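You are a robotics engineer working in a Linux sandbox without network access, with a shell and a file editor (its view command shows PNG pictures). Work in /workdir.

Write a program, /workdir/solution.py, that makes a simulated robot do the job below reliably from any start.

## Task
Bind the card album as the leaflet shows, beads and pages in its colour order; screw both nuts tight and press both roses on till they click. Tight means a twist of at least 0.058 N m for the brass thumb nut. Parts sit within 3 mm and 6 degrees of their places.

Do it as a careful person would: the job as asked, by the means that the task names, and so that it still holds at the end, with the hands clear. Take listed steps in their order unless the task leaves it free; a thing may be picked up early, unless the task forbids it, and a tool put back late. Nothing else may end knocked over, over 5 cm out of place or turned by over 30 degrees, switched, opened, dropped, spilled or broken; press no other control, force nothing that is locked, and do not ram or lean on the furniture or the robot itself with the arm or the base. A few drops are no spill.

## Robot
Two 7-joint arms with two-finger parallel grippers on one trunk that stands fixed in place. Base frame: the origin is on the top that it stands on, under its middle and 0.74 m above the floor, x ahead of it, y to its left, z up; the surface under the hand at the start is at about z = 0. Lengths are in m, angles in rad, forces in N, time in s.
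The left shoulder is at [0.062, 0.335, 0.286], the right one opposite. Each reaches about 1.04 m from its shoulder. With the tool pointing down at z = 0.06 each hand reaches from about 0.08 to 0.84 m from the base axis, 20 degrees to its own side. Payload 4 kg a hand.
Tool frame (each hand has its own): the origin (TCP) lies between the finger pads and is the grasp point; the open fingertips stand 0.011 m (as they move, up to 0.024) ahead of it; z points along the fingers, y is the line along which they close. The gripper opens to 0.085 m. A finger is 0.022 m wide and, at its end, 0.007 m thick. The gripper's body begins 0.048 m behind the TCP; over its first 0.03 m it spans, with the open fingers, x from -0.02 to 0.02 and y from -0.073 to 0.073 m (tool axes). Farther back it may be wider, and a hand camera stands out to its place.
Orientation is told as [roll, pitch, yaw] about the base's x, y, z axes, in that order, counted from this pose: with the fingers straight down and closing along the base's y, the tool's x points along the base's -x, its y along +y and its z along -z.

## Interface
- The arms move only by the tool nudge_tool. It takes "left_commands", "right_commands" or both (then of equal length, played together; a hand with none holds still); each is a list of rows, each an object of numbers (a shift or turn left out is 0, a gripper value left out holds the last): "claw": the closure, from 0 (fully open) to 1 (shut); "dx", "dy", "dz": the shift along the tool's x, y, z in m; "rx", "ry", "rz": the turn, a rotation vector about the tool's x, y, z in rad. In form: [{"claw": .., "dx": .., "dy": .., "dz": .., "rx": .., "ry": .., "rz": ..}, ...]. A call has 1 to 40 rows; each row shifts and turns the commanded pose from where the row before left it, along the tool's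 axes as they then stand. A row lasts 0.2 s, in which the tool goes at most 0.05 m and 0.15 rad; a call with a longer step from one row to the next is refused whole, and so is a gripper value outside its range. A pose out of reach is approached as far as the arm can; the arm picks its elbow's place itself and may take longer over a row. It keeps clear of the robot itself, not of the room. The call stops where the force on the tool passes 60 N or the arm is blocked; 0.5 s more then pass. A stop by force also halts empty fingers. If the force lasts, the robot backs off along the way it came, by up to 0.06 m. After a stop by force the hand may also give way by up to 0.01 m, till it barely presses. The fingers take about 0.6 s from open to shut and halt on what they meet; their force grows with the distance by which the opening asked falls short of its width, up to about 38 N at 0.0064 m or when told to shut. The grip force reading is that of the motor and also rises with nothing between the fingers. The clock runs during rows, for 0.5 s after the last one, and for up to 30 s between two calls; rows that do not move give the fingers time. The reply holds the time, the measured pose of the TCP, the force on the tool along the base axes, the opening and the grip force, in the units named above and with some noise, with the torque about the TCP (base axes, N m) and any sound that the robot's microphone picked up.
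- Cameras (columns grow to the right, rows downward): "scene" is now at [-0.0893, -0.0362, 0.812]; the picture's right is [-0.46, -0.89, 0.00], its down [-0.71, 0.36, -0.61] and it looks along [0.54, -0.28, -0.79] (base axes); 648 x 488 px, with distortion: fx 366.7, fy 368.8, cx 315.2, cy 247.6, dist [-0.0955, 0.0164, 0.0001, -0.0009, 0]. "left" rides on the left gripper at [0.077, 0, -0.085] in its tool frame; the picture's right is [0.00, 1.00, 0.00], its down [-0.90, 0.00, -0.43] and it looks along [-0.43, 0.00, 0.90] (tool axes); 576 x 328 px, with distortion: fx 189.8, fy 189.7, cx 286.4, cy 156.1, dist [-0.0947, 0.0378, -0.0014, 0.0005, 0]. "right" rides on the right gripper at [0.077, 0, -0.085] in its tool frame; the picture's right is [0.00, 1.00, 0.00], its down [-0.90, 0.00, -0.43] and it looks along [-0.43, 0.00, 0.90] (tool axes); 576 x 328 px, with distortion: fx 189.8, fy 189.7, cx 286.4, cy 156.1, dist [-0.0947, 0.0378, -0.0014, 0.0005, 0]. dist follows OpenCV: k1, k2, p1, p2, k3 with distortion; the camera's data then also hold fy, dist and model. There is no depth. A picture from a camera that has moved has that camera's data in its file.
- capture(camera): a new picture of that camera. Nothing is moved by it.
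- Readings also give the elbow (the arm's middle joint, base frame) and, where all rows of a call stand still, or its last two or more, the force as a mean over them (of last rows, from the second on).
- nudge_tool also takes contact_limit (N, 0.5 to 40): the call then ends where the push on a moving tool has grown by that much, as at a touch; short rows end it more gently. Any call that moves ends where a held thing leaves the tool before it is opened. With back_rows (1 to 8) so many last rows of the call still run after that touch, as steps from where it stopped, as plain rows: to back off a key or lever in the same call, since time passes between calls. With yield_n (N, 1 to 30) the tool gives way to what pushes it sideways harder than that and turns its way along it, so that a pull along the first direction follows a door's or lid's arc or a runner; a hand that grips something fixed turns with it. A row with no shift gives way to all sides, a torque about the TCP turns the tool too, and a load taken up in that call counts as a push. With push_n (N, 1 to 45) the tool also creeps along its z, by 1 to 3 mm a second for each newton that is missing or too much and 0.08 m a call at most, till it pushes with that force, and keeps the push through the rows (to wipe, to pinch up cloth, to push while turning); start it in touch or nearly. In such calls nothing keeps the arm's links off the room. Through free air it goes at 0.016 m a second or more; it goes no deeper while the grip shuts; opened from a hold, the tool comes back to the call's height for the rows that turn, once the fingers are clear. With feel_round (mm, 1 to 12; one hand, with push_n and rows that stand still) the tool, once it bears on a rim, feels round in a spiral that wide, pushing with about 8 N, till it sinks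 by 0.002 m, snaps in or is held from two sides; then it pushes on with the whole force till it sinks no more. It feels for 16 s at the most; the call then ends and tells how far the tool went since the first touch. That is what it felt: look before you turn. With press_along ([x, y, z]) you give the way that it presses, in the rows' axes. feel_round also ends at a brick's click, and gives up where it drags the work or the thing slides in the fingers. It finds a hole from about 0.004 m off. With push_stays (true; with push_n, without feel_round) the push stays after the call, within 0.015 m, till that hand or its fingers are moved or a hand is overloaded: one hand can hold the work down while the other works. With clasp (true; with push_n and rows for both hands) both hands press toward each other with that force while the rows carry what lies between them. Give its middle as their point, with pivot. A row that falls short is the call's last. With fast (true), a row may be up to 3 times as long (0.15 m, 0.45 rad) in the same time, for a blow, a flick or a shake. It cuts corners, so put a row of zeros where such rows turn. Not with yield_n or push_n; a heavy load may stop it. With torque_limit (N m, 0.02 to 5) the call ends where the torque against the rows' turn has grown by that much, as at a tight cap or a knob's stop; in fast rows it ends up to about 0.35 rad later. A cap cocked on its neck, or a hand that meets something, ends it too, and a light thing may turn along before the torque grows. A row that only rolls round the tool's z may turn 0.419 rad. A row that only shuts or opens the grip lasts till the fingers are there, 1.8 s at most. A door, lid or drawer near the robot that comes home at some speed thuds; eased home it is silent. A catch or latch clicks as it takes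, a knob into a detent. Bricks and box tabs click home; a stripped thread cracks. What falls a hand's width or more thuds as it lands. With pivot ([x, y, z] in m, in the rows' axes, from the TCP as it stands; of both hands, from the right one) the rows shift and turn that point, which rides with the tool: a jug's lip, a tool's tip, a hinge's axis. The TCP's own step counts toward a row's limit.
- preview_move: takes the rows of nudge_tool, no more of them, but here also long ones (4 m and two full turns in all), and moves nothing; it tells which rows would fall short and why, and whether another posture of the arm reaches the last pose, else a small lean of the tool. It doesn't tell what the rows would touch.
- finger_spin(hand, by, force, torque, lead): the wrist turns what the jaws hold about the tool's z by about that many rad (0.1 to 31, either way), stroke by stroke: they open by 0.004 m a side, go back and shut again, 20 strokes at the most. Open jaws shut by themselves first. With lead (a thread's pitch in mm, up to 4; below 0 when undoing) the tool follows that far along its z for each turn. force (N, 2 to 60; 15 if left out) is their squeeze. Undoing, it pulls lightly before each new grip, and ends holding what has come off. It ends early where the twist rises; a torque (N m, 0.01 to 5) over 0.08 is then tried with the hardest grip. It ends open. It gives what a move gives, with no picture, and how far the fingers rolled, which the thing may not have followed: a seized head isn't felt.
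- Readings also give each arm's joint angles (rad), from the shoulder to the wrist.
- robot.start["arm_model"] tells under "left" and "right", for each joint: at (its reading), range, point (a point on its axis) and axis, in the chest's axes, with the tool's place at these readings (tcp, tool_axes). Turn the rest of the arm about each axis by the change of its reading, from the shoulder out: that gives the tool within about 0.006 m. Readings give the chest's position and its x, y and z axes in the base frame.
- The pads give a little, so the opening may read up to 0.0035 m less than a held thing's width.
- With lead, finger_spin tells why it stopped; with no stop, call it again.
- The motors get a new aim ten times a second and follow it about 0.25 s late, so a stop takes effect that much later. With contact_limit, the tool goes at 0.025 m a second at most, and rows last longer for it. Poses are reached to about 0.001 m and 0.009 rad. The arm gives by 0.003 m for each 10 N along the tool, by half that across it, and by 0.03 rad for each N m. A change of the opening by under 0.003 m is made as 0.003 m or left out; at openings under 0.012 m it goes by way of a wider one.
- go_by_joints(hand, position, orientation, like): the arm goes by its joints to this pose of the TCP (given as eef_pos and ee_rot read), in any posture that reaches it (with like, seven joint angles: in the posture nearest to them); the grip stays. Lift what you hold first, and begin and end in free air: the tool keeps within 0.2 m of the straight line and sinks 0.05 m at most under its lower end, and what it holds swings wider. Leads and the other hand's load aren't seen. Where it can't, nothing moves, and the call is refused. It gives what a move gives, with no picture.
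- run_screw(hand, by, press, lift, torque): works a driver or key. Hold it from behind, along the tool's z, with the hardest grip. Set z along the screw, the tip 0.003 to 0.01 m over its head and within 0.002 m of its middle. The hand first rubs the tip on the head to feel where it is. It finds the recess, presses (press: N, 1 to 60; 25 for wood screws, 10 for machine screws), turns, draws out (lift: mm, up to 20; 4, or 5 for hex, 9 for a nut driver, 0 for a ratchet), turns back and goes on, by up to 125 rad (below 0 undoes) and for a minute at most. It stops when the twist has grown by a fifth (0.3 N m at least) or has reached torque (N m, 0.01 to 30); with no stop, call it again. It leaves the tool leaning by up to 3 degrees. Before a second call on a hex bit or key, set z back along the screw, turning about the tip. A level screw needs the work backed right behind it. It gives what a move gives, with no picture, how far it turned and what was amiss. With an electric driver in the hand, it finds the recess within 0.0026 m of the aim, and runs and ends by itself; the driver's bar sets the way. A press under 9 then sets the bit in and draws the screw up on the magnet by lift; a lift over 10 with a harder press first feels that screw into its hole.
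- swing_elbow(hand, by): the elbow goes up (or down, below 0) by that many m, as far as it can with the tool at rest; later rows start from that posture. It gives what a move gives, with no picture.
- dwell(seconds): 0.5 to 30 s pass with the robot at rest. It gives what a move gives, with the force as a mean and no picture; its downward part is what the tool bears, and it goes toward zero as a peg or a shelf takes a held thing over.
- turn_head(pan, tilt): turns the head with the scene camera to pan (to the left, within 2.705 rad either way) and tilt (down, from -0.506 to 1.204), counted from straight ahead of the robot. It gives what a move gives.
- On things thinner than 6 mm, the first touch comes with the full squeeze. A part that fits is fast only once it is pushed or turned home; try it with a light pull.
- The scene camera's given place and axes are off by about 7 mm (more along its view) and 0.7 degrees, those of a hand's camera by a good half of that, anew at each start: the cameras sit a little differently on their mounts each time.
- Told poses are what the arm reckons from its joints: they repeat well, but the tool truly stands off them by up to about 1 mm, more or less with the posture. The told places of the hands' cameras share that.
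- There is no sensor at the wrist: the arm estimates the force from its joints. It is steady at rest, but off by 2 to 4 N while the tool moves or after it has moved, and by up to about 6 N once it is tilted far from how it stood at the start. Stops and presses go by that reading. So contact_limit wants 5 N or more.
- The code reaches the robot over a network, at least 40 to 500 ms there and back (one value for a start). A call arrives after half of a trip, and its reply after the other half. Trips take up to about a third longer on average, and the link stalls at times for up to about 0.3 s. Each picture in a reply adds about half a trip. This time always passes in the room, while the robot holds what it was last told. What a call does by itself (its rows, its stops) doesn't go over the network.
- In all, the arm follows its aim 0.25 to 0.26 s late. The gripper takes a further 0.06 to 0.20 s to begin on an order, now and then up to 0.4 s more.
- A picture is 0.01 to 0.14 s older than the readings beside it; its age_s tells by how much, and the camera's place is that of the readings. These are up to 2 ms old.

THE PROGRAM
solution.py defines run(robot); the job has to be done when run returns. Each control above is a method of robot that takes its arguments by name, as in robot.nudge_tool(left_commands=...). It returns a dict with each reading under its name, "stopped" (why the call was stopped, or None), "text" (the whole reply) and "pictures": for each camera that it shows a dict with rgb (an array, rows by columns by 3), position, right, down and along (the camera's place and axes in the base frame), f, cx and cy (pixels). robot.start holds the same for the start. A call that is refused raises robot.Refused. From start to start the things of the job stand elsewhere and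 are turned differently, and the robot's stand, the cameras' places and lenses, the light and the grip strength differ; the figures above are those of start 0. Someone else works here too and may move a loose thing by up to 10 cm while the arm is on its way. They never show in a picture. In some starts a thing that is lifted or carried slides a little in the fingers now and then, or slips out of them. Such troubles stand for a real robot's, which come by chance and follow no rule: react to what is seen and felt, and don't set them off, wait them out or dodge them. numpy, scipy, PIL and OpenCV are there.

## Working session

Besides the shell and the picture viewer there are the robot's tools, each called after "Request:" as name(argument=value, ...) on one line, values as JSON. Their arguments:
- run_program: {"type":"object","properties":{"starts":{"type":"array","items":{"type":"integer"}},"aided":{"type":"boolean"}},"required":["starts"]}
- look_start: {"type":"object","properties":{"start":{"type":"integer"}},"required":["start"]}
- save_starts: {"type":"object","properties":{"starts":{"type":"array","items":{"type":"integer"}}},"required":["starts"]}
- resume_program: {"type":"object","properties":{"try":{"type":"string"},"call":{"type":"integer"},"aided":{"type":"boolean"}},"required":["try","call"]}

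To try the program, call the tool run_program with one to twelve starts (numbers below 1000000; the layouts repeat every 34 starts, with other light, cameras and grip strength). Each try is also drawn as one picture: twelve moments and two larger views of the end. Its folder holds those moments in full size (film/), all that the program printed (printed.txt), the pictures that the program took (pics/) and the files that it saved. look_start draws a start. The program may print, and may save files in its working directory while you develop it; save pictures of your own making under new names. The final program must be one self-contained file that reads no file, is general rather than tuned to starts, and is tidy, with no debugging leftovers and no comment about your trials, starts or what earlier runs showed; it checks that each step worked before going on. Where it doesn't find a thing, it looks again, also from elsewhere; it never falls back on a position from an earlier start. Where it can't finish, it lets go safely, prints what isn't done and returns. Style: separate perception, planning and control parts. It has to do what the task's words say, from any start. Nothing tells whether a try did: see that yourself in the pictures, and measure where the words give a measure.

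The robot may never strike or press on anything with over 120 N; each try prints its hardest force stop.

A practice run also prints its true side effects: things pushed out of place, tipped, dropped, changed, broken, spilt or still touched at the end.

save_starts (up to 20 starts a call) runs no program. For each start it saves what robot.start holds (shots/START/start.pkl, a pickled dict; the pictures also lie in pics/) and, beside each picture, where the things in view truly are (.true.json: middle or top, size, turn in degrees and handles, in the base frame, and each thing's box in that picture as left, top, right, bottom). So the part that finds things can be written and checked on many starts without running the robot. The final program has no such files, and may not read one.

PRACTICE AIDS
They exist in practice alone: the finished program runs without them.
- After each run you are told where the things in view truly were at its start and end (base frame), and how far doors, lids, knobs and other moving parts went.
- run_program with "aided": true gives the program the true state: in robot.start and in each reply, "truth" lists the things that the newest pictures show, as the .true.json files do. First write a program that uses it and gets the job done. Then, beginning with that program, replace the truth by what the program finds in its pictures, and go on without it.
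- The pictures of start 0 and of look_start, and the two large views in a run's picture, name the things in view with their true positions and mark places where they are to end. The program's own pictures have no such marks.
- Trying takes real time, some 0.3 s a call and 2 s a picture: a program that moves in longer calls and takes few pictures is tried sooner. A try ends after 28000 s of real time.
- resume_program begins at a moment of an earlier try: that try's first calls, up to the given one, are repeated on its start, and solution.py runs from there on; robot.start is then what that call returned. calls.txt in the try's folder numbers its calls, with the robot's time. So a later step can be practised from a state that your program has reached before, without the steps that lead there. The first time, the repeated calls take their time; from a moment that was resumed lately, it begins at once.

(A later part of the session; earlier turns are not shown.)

Request:
run_program(starts=[547,548,551,556,558,559,564,568,569,574,576,577])

```text
start 547: the program ran to its end; ended at 1076 s after 564 calls; force stops 0; side effects: none; picture: runs/025_start547/film.png
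truly, at the start (base frame, m): album back cover middle [0.61, -0.15, 0.044], turned 0.0 degrees; spacer bead middle [0.442, -0.088, 0.011], turned -51.0 degrees; spacer bead middle [0.725, -0.165, 0.011], turned -159.0 degrees; album page middle [0.853, -0.122, 0.012], turned -85.0 degrees; spacer bead middle [0.747, -0.297, 0.011], turned -12.0 degrees; spacer bead middle [0.367, -0.372, 0.011], turned -42.0 degrees; album page middle [0.261, -0.277, 0.012], turned 75.0 degrees; spacer bead middle [0.521, -0.056, 0.011], turned -103.0 degrees; album page middle [0.335, -0.115, 0.012], turned 1.0 degrees; spacer bead middle [0.472, -0.201, 0.011], turned 170.0 degrees; spacer bead middle [0.48, -0.33, 0.011], turned 98.0 degrees; album page middle [0.879, -0.302, 0.012], turned 64.0 degrees; spacer bead middle [0.493, -0.248, 0.011], turned -7.0 degrees; spacer bead middle [0.432, -0.331, 0.011], turned 129.0 degrees; album front cover middle [0.615, -0.333, 0.013], turned -163.0 degrees; brass thumb nut middle [0.703, -0.091, 0.013], turned 167.0 degrees
truly, at the end (base frame, m): album back cover middle [0.621, -0.162, 0.044], turned -18.0 degrees; spacer bead middle [0.585, -0.112, 0.041], turned -67.0 degrees; album page middle [0.621, -0.161, 0.027], turned -17.0 degrees; spacer bead middle [0.584, -0.112, 0.028], turned -30.0 degrees; spacer bead middle [0.585, -0.113, 0.053], turned -59.0 degrees; album page middle [0.621, -0.162, 0.04], turned -18.0 degrees; spacer bead middle [0.585, -0.112, 0.016], turned -121.0 degrees; album page middle [0.622, -0.161, 0.052], turned -17.0 degrees; spacer bead middle [0.563, -0.181, 0.028], turned 152.0 degrees; spacer bead middle [0.563, -0.181, 0.053], turned 80.0 degrees; album page middle [0.622, -0.162, 0.065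], turned -17.0 degrees; spacer bead middle [0.563, -0.181, 0.041], turned -24.0 degrees; spacer bead middle [0.584, -0.113, 0.066], turned 111.0 degrees; album front cover middle [0.621, -0.162, 0.078], turned -17.0 degrees; brass thumb nut middle [0.563, -0.181, 0.081], turned 114.0 degrees; brass thumb nut middle [0.86, 0.074, 0.007], turned -29.0 degrees
Not finished, as no nut could be taken. Not done: nut, rose, rose.

start 548: the program ran to its end; ended at 1318 s after 601 calls; force stops 0; side effects: none; picture: runs/025_start548/film.png
truly, at the start (base frame, m): album back cover middle [0.553, -0.147, 0.044], turned 1.0 degrees; spacer bead middle [0.372, -0.022, 0.011], turned 112.0 degrees; spacer bead middle [0.792, -0.379, 0.009], turned -48.0 degrees; album page middle [0.828, -0.108, 0.012], turned 3.0 degrees; spacer bead middle [0.395, -0.229, 0.011], turned -59.0 degrees; spacer bead middle [0.273, -0.374, 0.011], turned 65.0 degrees; album page middle [0.28, -0.276, 0.012], turned -2.0 degrees; spacer bead middle [0.464, -0.043, 0.011], turned 24.0 degrees; spacer bead middle [0.688, -0.311, 0.011], turned 114.0 degrees; album page middle [0.278, -0.116, 0.012], turned 2.0 degrees; spacer bead middle [0.454, -0.389, 0.008], turned -172.0 degrees; spacer bead middle [0.851, -0.016, 0.011], turned -96.0 degrees; album page middle [0.892, -0.279, 0.012], turned 175.0 degrees; spacer bead middle [0.412, -0.334, 0.011], turned 121.0 degrees; spacer bead middle [0.672, -0.218, 0.011], turned 52.0 degrees; album front cover middle [0.548, -0.336, 0.013], turned -99.0 degrees
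truly, at the end (base frame, m): album back cover middle [0.552, -0.15, 0.044], turned -6.0 degrees; spacer bead middle [0.499, -0.18, 0.066], turned 105.0 degrees; album page middle [0.552, -0.149, 0.027], turned -6.0 degrees; spacer bead middle [0.499, -0.181, 0.028], turned -71.0 degrees; spacer bead middle [0.506, -0.109, 0.028], turned 61.0 degrees; album page middle [0.553, -0.149, 0.04], turned -6.0 degrees; spacer bead middle [0.499, -0.181, 0.016], turned 17.0 degrees; spacer bead middle [0.499, -0.18, 0.041], turned 108.0 degrees; album page middle [0.552, -0.15, 0.052], turned -6.0 degrees; spacer bead middle [0.506, -0.109, 0.053], turned 103.0 degrees; spacer bead middle [0.5, -0.18, 0.053], turned -101.0 degrees; album page middle [0.552, -0.149, 0.065], turned -6.0 degrees; spacer bead middle [0.506, -0.109, 0.041], turned 65.0 degrees; spacer bead middle [0.507, -0.109, 0.016], turned 46.0 degrees; album front cover middle [0.553, -0.15, 0.077], turned -6.0 degrees; brass thumb nut middle [0.507, -0.109, 0.081], turned 139.0 degrees
The album is bound: both nuts came tight and both roses clicked.

start 551: the program ran to its end; ended at 841 s after 434 calls; force stops 0; side effects: none; picture: runs/025_start551/film.png
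truly, at the start (base frame, m): album back cover middle [0.556, -0.149, 0.044], turned -1.0 degrees; spacer bead middle [0.668, -0.031, 0.011], turned 132.0 degrees; spacer bead middle [0.666, -0.217, 0.011], turned 55.0 degrees; album page middle [0.876, -0.07, 0.012], turned 41.0 degrees; spacer bead middle [0.67, -0.331, 0.011], turned -100.0 degrees; spacer bead middle [0.45, -0.197, 0.011], turned 172.0 degrees; album page middle [0.215, -0.318, 0.012], turned -155.0 degrees; spacer bead middle [0.57, -0.058, 0.011], turned -159.0 degrees; spacer bead middle [0.64, -0.367, 0.011], turned 28.0 degrees; album page middle [0.282, -0.11, 0.012], turned 0.0 degrees; spacer bead middle [0.464, -0.389, 0.008], turned -6.0 degrees; spacer bead middle [0.825, -0.389, 0.008], turned 179.0 degrees; album page middle [0.83, -0.277, 0.012], turned -3.0 degrees; spacer bead middle [0.652, -0.261, 0.011], turned 10.0 degrees; spacer bead middle [0.359, -0.356, 0.011], turned -96.0 degrees; album front cover middle [0.554, -0.309, 0.013], turned 0.0 degrees
truly, at the end (base frame, m): album back cover middle [0.556, -0.149, 0.044], turned 0.0 degrees; spacer bead middle [0.506, -0.113, 0.041], turned 132.0 degrees; spacer bead middle [0.506, -0.113, 0.016], turned 55.0 degrees; album page middle [0.556, -0.149, 0.027], turned 0.0 degrees; spacer bead middle [0.507, -0.113, 0.028], turned -101.0 degrees; spacer bead middle [0.506, -0.184, 0.028], turned 171.0 degrees; album page middle [0.556, -0.149, 0.04], turned 0.0 degrees; spacer bead middle [0.506, -0.185, 0.016], turned -158.0 degrees; spacer bead middle [0.64, -0.367, 0.011], turned 28.0 degrees; album page middle [0.556, -0.148, 0.052], turned 0.0 degrees; spacer bead middle [0.506, -0.185, 0.053], turned -31.0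 degrees; spacer bead middle [0.825, -0.389, 0.008], turned 179.0 degrees; album page middle [0.83, -0.277, 0.012], turned -3.0 degrees; spacer bead middle [0.506, -0.185, 0.041], turned 10.0 degrees; spacer bead middle [0.359, -0.356, 0.011], turned -96.0 degrees; album front cover middle [0.554, -0.309, 0.013], turned 0.0 degrees
Not finished, as no white bead could be taken. Not done: white bead, purple page, pink bead, pink bead, front cover, nut, nut, rose, rose.

start 556: the program ran to its end; ended at 1349 s after 549 calls; force stops 0; side effects: none; picture: runs/025_start556/film.png
truly, at the start (base frame, m): album back cover middle [0.563, -0.152, 0.044], turned -1.0 degrees; spacer bead middle [0.624, -0.043, 0.011], turned 45.0 degrees; spacer bead middle [0.713, -0.365, 0.011], turned 161.0 degrees; album page middle [0.838, -0.085, 0.012], turned -166.0 degrees; spacer bead middle [0.778, -0.333, 0.011], turned 45.0 degrees; spacer bead middle [0.452, -0.376, 0.011], turned -6.0 degrees; album page middle [0.286, -0.272, 0.012], turned -4.0 degrees; spacer bead middle [0.691, -0.037, 0.011], turned -155.0 degrees; spacer bead middle [0.74, -0.237, 0.011], turned -28.0 degrees; album page middle [0.288, -0.112, 0.012], turned 0.0 degrees; spacer bead middle [0.403, -0.167, 0.011], turned 111.0 degrees; spacer bead middle [0.47, -0.256, 0.011], turned 5.0 degrees; album page middle [0.896, -0.289, 0.012], turned -136.0 degrees; spacer bead middle [0.268, -0.361, 0.011], turned -26.0 degrees; spacer bead middle [0.665, -0.26, 0.011], turned -101.0 degrees; album front cover middle [0.56, -0.312, 0.013], turned 0.0 degrees
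truly, at the end (base frame, m): album back cover middle [0.566, -0.14, 0.044], turned -9.0 degrees; spacer bead middle [0.511, -0.167, 0.016], turned 40.0 degrees; spacer bead middle [0.511, -0.168, 0.066], turned 152.0 degrees; album page middle [0.566, -0.14, 0.027], turned -10.0 degrees; spacer bead middle [0.511, -0.167, 0.053], turned 35.0 degrees; spacer bead middle [0.522, -0.096, 0.053], turned -10.0 degrees; album page middle [0.566, -0.14, 0.04], turned -9.0 degrees; spacer bead middle [0.511, -0.167, 0.041], turned -165.0 degrees; album page middle [0.566, -0.14, 0.052], turned -10.0 degrees; spacer bead middle [0.523, -0.096, 0.028], turned 102.0 degrees; spacer bead middle [0.511, -0.167, 0.028], turned -4.0 degrees; album page middle [0.566, -0.14, 0.065], turned -9.0 degrees; spacer bead middle [0.522, -0.096, 0.066], turned -54.0 degrees; spacer bead middle [0.522, -0.097, 0.016], turned -111.0 degrees; album front cover middle [0.566, -0.14, 0.078], turned -9.0 degrees; brass thumb nut middle [0.51, -0.168, 0.081], turned -90.0 degrees
The album is bound: both nuts came tight and both roses clicked.

start 558: the program ran to its end; ended at 1246 s after 533 calls; force stops 0; side effects: none; picture: runs/025_start558/film.png
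truly, at the start (base frame, m): album back cover middle [0.559, -0.15, 0.044], turned -1.0 degrees; spacer bead middle [0.636, -0.059, 0.011], turned 85.0 degrees; spacer bead middle [0.677, -0.305, 0.011], turned -114.0 degrees; album page middle [0.867, -0.077, 0.012], turned -4.0 degrees; spacer bead middle [0.465, -0.265, 0.011], turned -127.0 degrees; spacer bead middle [0.434, -0.33, 0.011], turned -77.0 degrees; album page middle [0.214, -0.321, 0.012], turned 142.0 degrees; spacer bead middle [0.408, -0.022, 0.011], turned 19.0 degrees; spacer bead middle [0.733, -0.285, 0.011], turned -153.0 degrees; album page middle [0.285, -0.109, 0.012], turned 0.0 degrees; spacer bead middle [0.725, -0.328, 0.011], turned -44.0 degrees; spacer bead middle [0.407, -0.251, 0.011], turned 132.0 degrees; album page middle [0.864, -0.293, 0.012], turned -64.0 degrees; spacer bead middle [0.463, -0.207, 0.011], turned 34.0 degrees; spacer bead middle [0.392, -0.356, 0.011], turned -54.0 degrees; album front cover middle [0.556, -0.309, 0.013], turned 0.0 degrees
truly, at the end (base frame, m): album back cover middle [0.559, -0.148, 0.044], turned -2.0 degrees; spacer bead middle [0.511, -0.11, 0.016], turned 82.0 degrees; spacer bead middle [0.508, -0.182, 0.041], turned -108.0 degrees; album page middle [0.559, -0.148, 0.027], turned -2.0 degrees; spacer bead middle [0.508, -0.182, 0.028], turned -129.0 degrees; spacer bead middle [0.508, -0.182, 0.053], turned -78.0 degrees; album page middle [0.56, -0.148, 0.04], turned -2.0 degrees; spacer bead middle [0.511, -0.11, 0.041], turned -33.0 degrees; spacer bead middle [0.509, -0.182, 0.066], turned -157.0 degrees; album page middle [0.56, -0.148, 0.052], turned -2.0 degrees; spacer bead middle [0.511, -0.11, 0.053], turned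 -46.0 degrees; spacer bead middle [0.511, -0.11, 0.028], turned 129.0 degrees; album page middle [0.56, -0.148, 0.065], turned -2.0 degrees; spacer bead middle [0.508, -0.182, 0.016], turned 32.0 degrees; spacer bead middle [0.511, -0.11, 0.066], turned -57.0 degrees; album front cover middle [0.56, -0.148, 0.077], turned -2.0 degrees
The album is bound: both nuts came tight and both roses clicked.

start 559: the program ran to its end; ended at 1330 s after 561 calls; force stops 0; side effects: none; picture: runs/025_start559/film.png
truly, at the start (base frame, m): album back cover middle [0.56, -0.15, 0.044], turned 0.0 degrees; spacer bead middle [0.378, -0.146, 0.011], turned -121.0 degrees; spacer bead middle [0.716, -0.246, 0.011], turned -111.0 degrees; album page middle [0.888, -0.081, 0.012], turned -71.0 degrees; spacer bead middle [0.749, -0.172, 0.011], turned -16.0 degrees; spacer bead middle [0.339, -0.367, 0.011], turned -145.0 degrees; album page middle [0.229, -0.295, 0.012], turned 146.0 degrees; spacer bead middle [0.704, -0.1, 0.011], turned -59.0 degrees; spacer bead middle [0.792, -0.364, 0.011], turned -82.0 degrees; album page middle [0.285, -0.115, 0.012], turned 1.0 degrees; spacer bead middle [0.427, -0.181, 0.011], turned 121.0 degrees; spacer bead middle [0.661, -0.31, 0.011], turned -178.0 degrees; album page middle [0.835, -0.275, 0.012], turned -2.0 degrees; spacer bead middle [0.42, -0.275, 0.011], turned -101.0 degrees; spacer bead middle [0.469, -0.264, 0.011], turned -102.0 degrees; album front cover middle [0.56, -0.31, 0.013], turned 1.0 degrees
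truly, at the end (base frame, m): album back cover middle [0.563, -0.152, 0.044], turned -1.0 degrees; spacer bead middle [0.514, -0.116, 0.041], turned -114.0 degrees; spacer bead middle [0.513, -0.187, 0.041], turned -111.0 degrees; album page middle [0.562, -0.152, 0.027], turned 0.0 degrees; spacer bead middle [0.513, -0.116, 0.053], turned -143.0 degrees; album page middle [0.563, -0.152, 0.04], turned -1.0 degrees; spacer bead middle [0.514, -0.116, 0.016], turned -60.0 degrees; spacer bead middle [0.513, -0.116, 0.066], turned -82.0 degrees; album page middle [0.562, -0.153, 0.052], turned -1.0 degrees; spacer bead middle [0.512, -0.187, 0.028], turned 120.0 degrees; spacer bead middle [0.513, -0.116, 0.028], turned -178.0 degrees; album page middle [0.563, -0.152, 0.065], turned 0.0 degrees; spacer bead middle [0.513, -0.188, 0.066], turned -101.0 degrees; spacer bead middle [0.513, -0.187, 0.016], turned -103.0 degrees; album front cover middle [0.563, -0.152, 0.077], turned -1.0 degrees; brass thumb nut middle [0.513, -0.116, 0.081], turned -118.0 degrees
The album is bound: both nuts came tight and both roses clicked.

start 564: the program ran to its end; ended at 1164 s after 558 calls; force stops 0; side effects: none; picture: runs/025_start564/film.png
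truly, at the start (base frame, m): album back cover middle [0.56, -0.15, 0.044], turned 0.0 degrees; spacer bead middle [0.538, -0.048, 0.011], turned -138.0 degrees; spacer bead middle [0.785, -0.366, 0.011], turned -102.0 degrees; album page middle [0.883, -0.093, 0.012], turned -163.0 degrees; spacer bead middle [0.71, -0.244, 0.011], turned -173.0 degrees; spacer bead middle [0.446, -0.367, 0.011], turned 103.0 degrees; album page middle [0.241, -0.33, 0.012], turned 59.0 degrees; spacer bead middle [0.345, -0.025, 0.011], turned 159.0 degrees; spacer bead middle [0.47, -0.197, 0.011], turned -50.0 degrees; album page middle [0.285, -0.115, 0.012], turned 1.0 degrees; spacer bead middle [0.421, -0.209, 0.011], turned -13.0 degrees; spacer bead middle [0.663, -0.26, 0.011], turned 100.0 degrees; album page middle [0.903, -0.263, 0.012], turned -175.0 degrees; spacer bead middle [0.283, -0.204, 0.011], turned -24.0 degrees; spacer bead middle [0.356, -0.39, 0.008], turned 179.0 degrees; album front cover middle [0.56, -0.31, 0.013], turned 1.0 degrees
truly, at the end (base frame, m): album back cover middle [0.561, -0.149, 0.044], turned -1.0 degrees; spacer bead middle [0.511, -0.113, 0.016], turned -138.0 degrees; spacer bead middle [0.51, -0.185, 0.066], turned -105.0 degrees; album page middle [0.56, -0.149, 0.027], turned -1.0 degrees; spacer bead middle [0.511, -0.185, 0.053], turned -173.0 degrees; spacer bead middle [0.511, -0.113, 0.053], turned 104.0 degrees; album page middle [0.56, -0.149, 0.04], turned -1.0 degrees; spacer bead middle [0.51, -0.185, 0.041], turned 158.0 degrees; spacer bead middle [0.51, -0.185, 0.016], turned -51.0 degrees; album page middle [0.561, -0.149, 0.052], turned -1.0 degrees; spacer bead middle [0.51, -0.185, 0.028], turned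 -14.0 degrees; spacer bead middle [0.511, -0.113, 0.028], turned 99.0 degrees; album page middle [0.56, -0.15, 0.065], turned 0.0 degrees; spacer bead middle [0.511, -0.113, 0.066], turned -123.0 degrees; album front cover middle [0.561, -0.149, 0.077], turned 0.0 degrees; brass thumb nut middle [0.511, -0.113, 0.081], turned 62.0 degrees
The album is bound: both nuts came tight and both roses clicked.

start 568: the program ran to its end; ended at 1231 s after 565 calls; force stops 0; side effects: none; picture: runs/025_start568/film.png
truly, at the start (base frame, m): album back cover middle [0.56, -0.15, 0.044], turned 0.0 degrees; spacer bead middle [0.62, -0.046, 0.011], turned 98.0 degrees; spacer bead middle [0.852, -0.361, 0.011], turned -13.0 degrees; album page middle [0.848, -0.096, 0.012], turned -143.0 degrees; spacer bead middle [0.764, -0.364, 0.011], turned -178.0 degrees; spacer bead middle [0.447, -0.16, 0.011], turned -36.0 degrees; album page middle [0.197, -0.322, 0.011], turned 9.0 degrees; spacer bead middle [0.384, -0.055, 0.011], turned -43.0 degrees; spacer bead middle [0.73, -0.244, 0.011], turned 155.0 degrees; album page middle [0.285, -0.115, 0.012], turned 1.0 degrees; spacer bead middle [0.455, -0.253, 0.011], turned -6.0 degrees; spacer bead middle [0.676, -0.36, 0.011], turned -63.0 degrees; album page middle [0.835, -0.275, 0.012], turned -2.0 degrees; spacer bead middle [0.374, -0.313, 0.011], turned -96.0 degrees; spacer bead middle [0.38, -0.367, 0.011], turned 101.0 degrees; album front cover middle [0.56, -0.31, 0.013], turned 1.0 degrees
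truly, at the end (base frame, m): album back cover middle [0.56, -0.15, 0.044], turned -3.0 degrees; spacer bead middle [0.508, -0.183, 0.016], turned 94.0 degrees; album page middle [0.559, -0.15, 0.027], turned -3.0 degrees; spacer bead middle [0.512, -0.111, 0.053], turned 179.0 degrees; spacer bead middle [0.508, -0.183, 0.028], turned -39.0 degrees; album page middle [0.561, -0.15, 0.04], turned -3.0 degrees; spacer bead middle [0.508, -0.183, 0.041], turned -25.0 degrees; album page middle [0.561, -0.15, 0.052], turned -3.0 degrees; spacer bead middle [0.512, -0.111, 0.028], turned -9.0 degrees; spacer bead middle [0.508, -0.183, 0.053], turned -67.0 degrees; album page middle [0.56, -0.15, 0.065], turned -3.0 degrees; spacer bead middle [0.512, -0.111, 0.041], turned -98.0 degrees; spacer bead middle [0.508, -0.183, 0.066], turned 99.0 degrees; album front cover middle [0.56, -0.15, 0.078], turned -3.0 degrees; brass thumb nut middle [0.512, -0.111, 0.081], turned -63.0 degrees; brass thumb nut middle [0.508, -0.183, 0.081], turned 137.0 degrees
The album is bound: both nuts came tight and both roses clicked.

start 569: the program ran to its end; ended at 1113 s after 562 calls; force stops 0; side effects: none; picture: runs/025_start569/film.png
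truly, at the start (base frame, m): album back cover middle [0.566, -0.148, 0.044], turned -1.0 degrees; spacer bead middle [0.401, -0.066, 0.011], turned -132.0 degrees; spacer bead middle [0.668, -0.301, 0.011], turned 32.0 degrees; album page middle [0.897, -0.079, 0.012], turned -30.0 degrees; spacer bead middle [0.677, -0.196, 0.011], turned 170.0 degrees; spacer bead middle [0.423, -0.198, 0.011], turned 133.0 degrees; album page middle [0.29, -0.271, 0.012], turned -4.0 degrees; spacer bead middle [0.317, -0.008, 0.008], turned 11.0 degrees; spacer bead middle [0.802, -0.376, 0.011], turned 29.0 degrees; album page middle [0.292, -0.111, 0.012], turned 0.0 degrees; spacer bead middle [0.469, -0.305, 0.011], turned 147.0 degrees; spacer bead middle [0.427, -0.348, 0.011], turned 152.0 degrees; album page middle [0.84, -0.276, 0.012], turned -3.0 degrees; spacer bead middle [0.387, -0.374, 0.011], turned 168.0 degrees; spacer bead middle [0.267, -0.004, 0.008], turned 3.0 degrees; album front cover middle [0.565, -0.308, 0.013], turned 0.0 degrees
truly, at the end (base frame, m): album back cover middle [0.563, -0.153, 0.044], turned -3.0 degrees; spacer bead middle [0.515, -0.115, 0.016], turned -135.0 degrees; spacer bead middle [0.511, -0.187, 0.016], turned 29.0 degrees; album page middle [0.563, -0.154, 0.027], turned -3.0 degrees; spacer bead middle [0.511, -0.187, 0.028], turned 167.0 degrees; spacer bead middle [0.514, -0.115, 0.028], turned 131.0 degrees; album page middle [0.564, -0.154, 0.04], turned -3.0 degrees; spacer bead middle [0.511, -0.187, 0.066], turned 11.0 degrees; spacer bead middle [0.512, -0.187, 0.041], turned 22.0 degrees; album page middle [0.563, -0.153, 0.052], turned -3.0 degrees; spacer bead middle [0.511, -0.187, 0.053], turned 146.0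 degrees; spacer bead middle [0.515, -0.115, 0.053], turned 155.0 degrees; album page middle [0.563, -0.153, 0.065], turned -3.0 degrees; spacer bead middle [0.515, -0.115, 0.041], turned 165.0 degrees; spacer bead middle [0.515, -0.115, 0.066], turned -2.0 degrees; album front cover middle [0.563, -0.154, 0.078], turned -3.0 degrees
The album is bound: both nuts came tight and both roses clicked.

start 574: the program ran to its end; ended at 1124 s after 522 calls; force stops 0; side effects: none; picture: runs/025_start574/film.png
truly, at the start (base frame, m): album back cover middle [0.56, -0.15, 0.044], turned 0.0 degrees; spacer bead middle [0.486, -0.053, 0.011], turned -7.0 degrees; spacer bead middle [0.71, -0.254, 0.011], turned -159.0 degrees; album page middle [0.835, -0.115, 0.012], turned 2.0 degrees; spacer bead middle [0.446, -0.292, 0.011], turned 83.0 degrees; spacer bead middle [0.651, -0.194, 0.011], turned 126.0 degrees; album page middle [0.285, -0.275, 0.012], turned -3.0 degrees; spacer bead middle [0.39, -0.1, 0.011], turned 0.0 degrees; spacer bead middle [0.72, -0.181, 0.011], turned 17.0 degrees; album page middle [0.285, -0.115, 0.012], turned 1.0 degrees; spacer bead middle [0.473, -0.362, 0.011], turned 33.0 degrees; spacer bead middle [0.422, -0.352, 0.011], turned 95.0 degrees; album page middle [0.904, -0.278, 0.012], turned 70.0 degrees; spacer bead middle [0.39, -0.16, 0.011], turned 0.0 degrees; spacer bead middle [0.376, -0.385, 0.009], turned 107.0 degrees; album front cover middle [0.583, -0.319, 0.013], turned 162.0 degrees
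truly, at the end (base frame, m): album back cover middle [0.557, -0.145, 0.044], turned -1.0 degrees; spacer bead middle [0.506, -0.18, 0.016], turned -9.0 degrees; spacer bead middle [0.506, -0.18, 0.066], turned -159.0 degrees; album page middle [0.557, -0.145, 0.027], turned -1.0 degrees; spacer bead middle [0.508, -0.107, 0.028], turned 66.0 degrees; spacer bead middle [0.507, -0.179, 0.028], turned 123.0 degrees; album page middle [0.557, -0.144, 0.04], turned -1.0 degrees; spacer bead middle [0.508, -0.108, 0.041], turned 0.0 degrees; spacer bead middle [0.509, -0.108, 0.016], turned 18.0 degrees; album page middle [0.557, -0.145, 0.052], turned -1.0 degrees; spacer bead middle [0.506, -0.18, 0.053], turned 32.0 degrees; spacer bead middle [0.508, -0.108, 0.053], turned 94.0 degrees; album page middle [0.557, -0.145, 0.065], turned -1.0 degrees; spacer bead middle [0.507, -0.179, 0.041], turned -1.0 degrees; spacer bead middle [0.509, -0.108, 0.066], turned 108.0 degrees; album front cover middle [0.558, -0.145, 0.078], turned -1.0 degrees
The album is bound: both nuts came tight and both roses clicked.

start 576: the program ran to its end; ended at 1147 s after 551 calls; force stops 0; side effects: none; picture: runs/025_start576/film.png
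truly, at the start (base frame, m): album back cover middle [0.56, -0.15, 0.044], turned 0.0 degrees; spacer bead middle [0.473, -0.059, 0.011], turned -37.0 degrees; spacer bead middle [0.673, -0.198, 0.011], turned -161.0 degrees; album page middle [0.871, -0.125, 0.012], turned 60.0 degrees; spacer bead middle [0.747, -0.356, 0.011], turned 49.0 degrees; spacer bead middle [0.443, -0.336, 0.011], turned 112.0 degrees; album page middle [0.265, -0.299, 0.012], turned 127.0 degrees; spacer bead middle [0.527, -0.047, 0.011], turned 28.0 degrees; spacer bead middle [0.729, -0.216, 0.011], turned 45.0 degrees; album page middle [0.285, -0.115, 0.012], turned 1.0 degrees; spacer bead middle [0.399, -0.171, 0.011], turned -80.0 degrees; spacer bead middle [0.676, -0.347, 0.011], turned -86.0 degrees; album page middle [0.904, -0.298, 0.012], turned 96.0 degrees; spacer bead middle [0.457, -0.272, 0.011], turned 106.0 degrees; spacer bead middle [0.44, -0.22, 0.011], turned 0.0 degrees; album front cover middle [0.56, -0.31, 0.013], turned 1.0 degrees
truly, at the end (base frame, m): album back cover middle [0.558, -0.141, 0.044], turned -3.0 degrees; spacer bead middle [0.506, -0.174, 0.041], turned -46.0 degrees; spacer bead middle [0.509, -0.103, 0.016], turned -162.0 degrees; album page middle [0.558, -0.141, 0.027], turned -3.0 degrees; spacer bead middle [0.51, -0.102, 0.053], turned 45.0 degrees; spacer bead middle [0.51, -0.102, 0.028], turned 109.0 degrees; album page middle [0.558, -0.141, 0.04], turned -3.0 degrees; spacer bead middle [0.506, -0.174, 0.016], turned 23.0 degrees; spacer bead middle [0.51, -0.103, 0.066], turned 42.0 degrees; album page middle [0.558, -0.142, 0.052], turned -3.0 degrees; spacer bead middle [0.506, -0.174, 0.028], turned -81.0 degrees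; spacer bead middle [0.506, -0.174, 0.053], turned -90.0 degrees; album page middle [0.558, -0.141, 0.065], turned -3.0 degrees; spacer bead middle [0.507, -0.175, 0.066], turned 104.0 degrees; spacer bead middle [0.51, -0.102, 0.041], turned -3.0 degrees; album front cover middle [0.558, -0.141, 0.077], turned -2.0 degrees
The album is bound: both nuts came tight and both roses clicked.

start 577: the program ran to its end; ended at 1190 s after 560 calls; force stops 0; side effects: none; picture: runs/025_start577/film.png
truly, at the start (base frame, m): album back cover middle [0.562, -0.151, 0.044], turned -1.0 degrees; spacer bead middle [0.688, -0.019, 0.009], turned 31.0 degrees; spacer bead middle [0.76, -0.384, 0.011], turned 167.0 degrees; album page middle [0.909, -0.107, 0.012], turned -166.0 degrees; spacer bead middle [0.654, -0.189, 0.011], turned 82.0 degrees; spacer bead middle [0.332, -0.277, 0.011], turned -50.0 degrees; album page middle [0.232, -0.276, 0.012], turned 84.0 degrees; spacer bead middle [0.379, -0.021, 0.011], turned 18.0 degrees; spacer bead middle [0.688, -0.291, 0.011], turned 35.0 degrees; album page middle [0.288, -0.111, 0.012], turned 0.0 degrees; spacer bead middle [0.687, -0.255, 0.011], turned -5.0 degrees; spacer bead middle [0.464, -0.174, 0.011], turned -140.0 degrees; album page middle [0.835, -0.281, 0.012], turned -3.0 degrees; spacer bead middle [0.312, -0.375, 0.011], turned 51.0 degrees; spacer bead middle [0.459, -0.243, 0.011], turned 126.0 degrees; album front cover middle [0.559, -0.311, 0.013], turned 0.0 degrees
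truly, at the end (base frame, m): album back cover middle [0.564, -0.145, 0.044], turned -4.0 degrees; spacer bead middle [0.518, -0.105, 0.016], turned 31.0 degrees; spacer bead middle [0.512, -0.177, 0.066], turned 172.0 degrees; album page middle [0.564, -0.145, 0.027], turned -5.0 degrees; spacer bead middle [0.512, -0.177, 0.028], turned 77.0 degrees; spacer bead middle [0.517, -0.105, 0.053], turned -54.0 degrees; album page middle [0.565, -0.145, 0.04], turned -4.0 degrees; spacer bead middle [0.517, -0.105, 0.041], turned 16.0 degrees; spacer bead middle [0.512, -0.177, 0.016], turned -21.0 degrees; album page middle [0.564, -0.145, 0.052], turned -4.0 degrees; spacer bead middle [0.512, -0.177, 0.053], turned -10.0 degrees; spacer bead middle [0.518, -0.105, 0.028], turned -144.0 degrees; album page middle [0.564, -0.145, 0.065], turned -4.0 degrees; spacer bead middle [0.517, -0.106, 0.066], turned 37.0 degrees; spacer bead middle [0.511, -0.177, 0.041], turned 116.0 degrees; album front cover middle [0.565, -0.144, 0.077], turned -4.0 degrees
The album is bound: both nuts came tight and both roses clicked.
```

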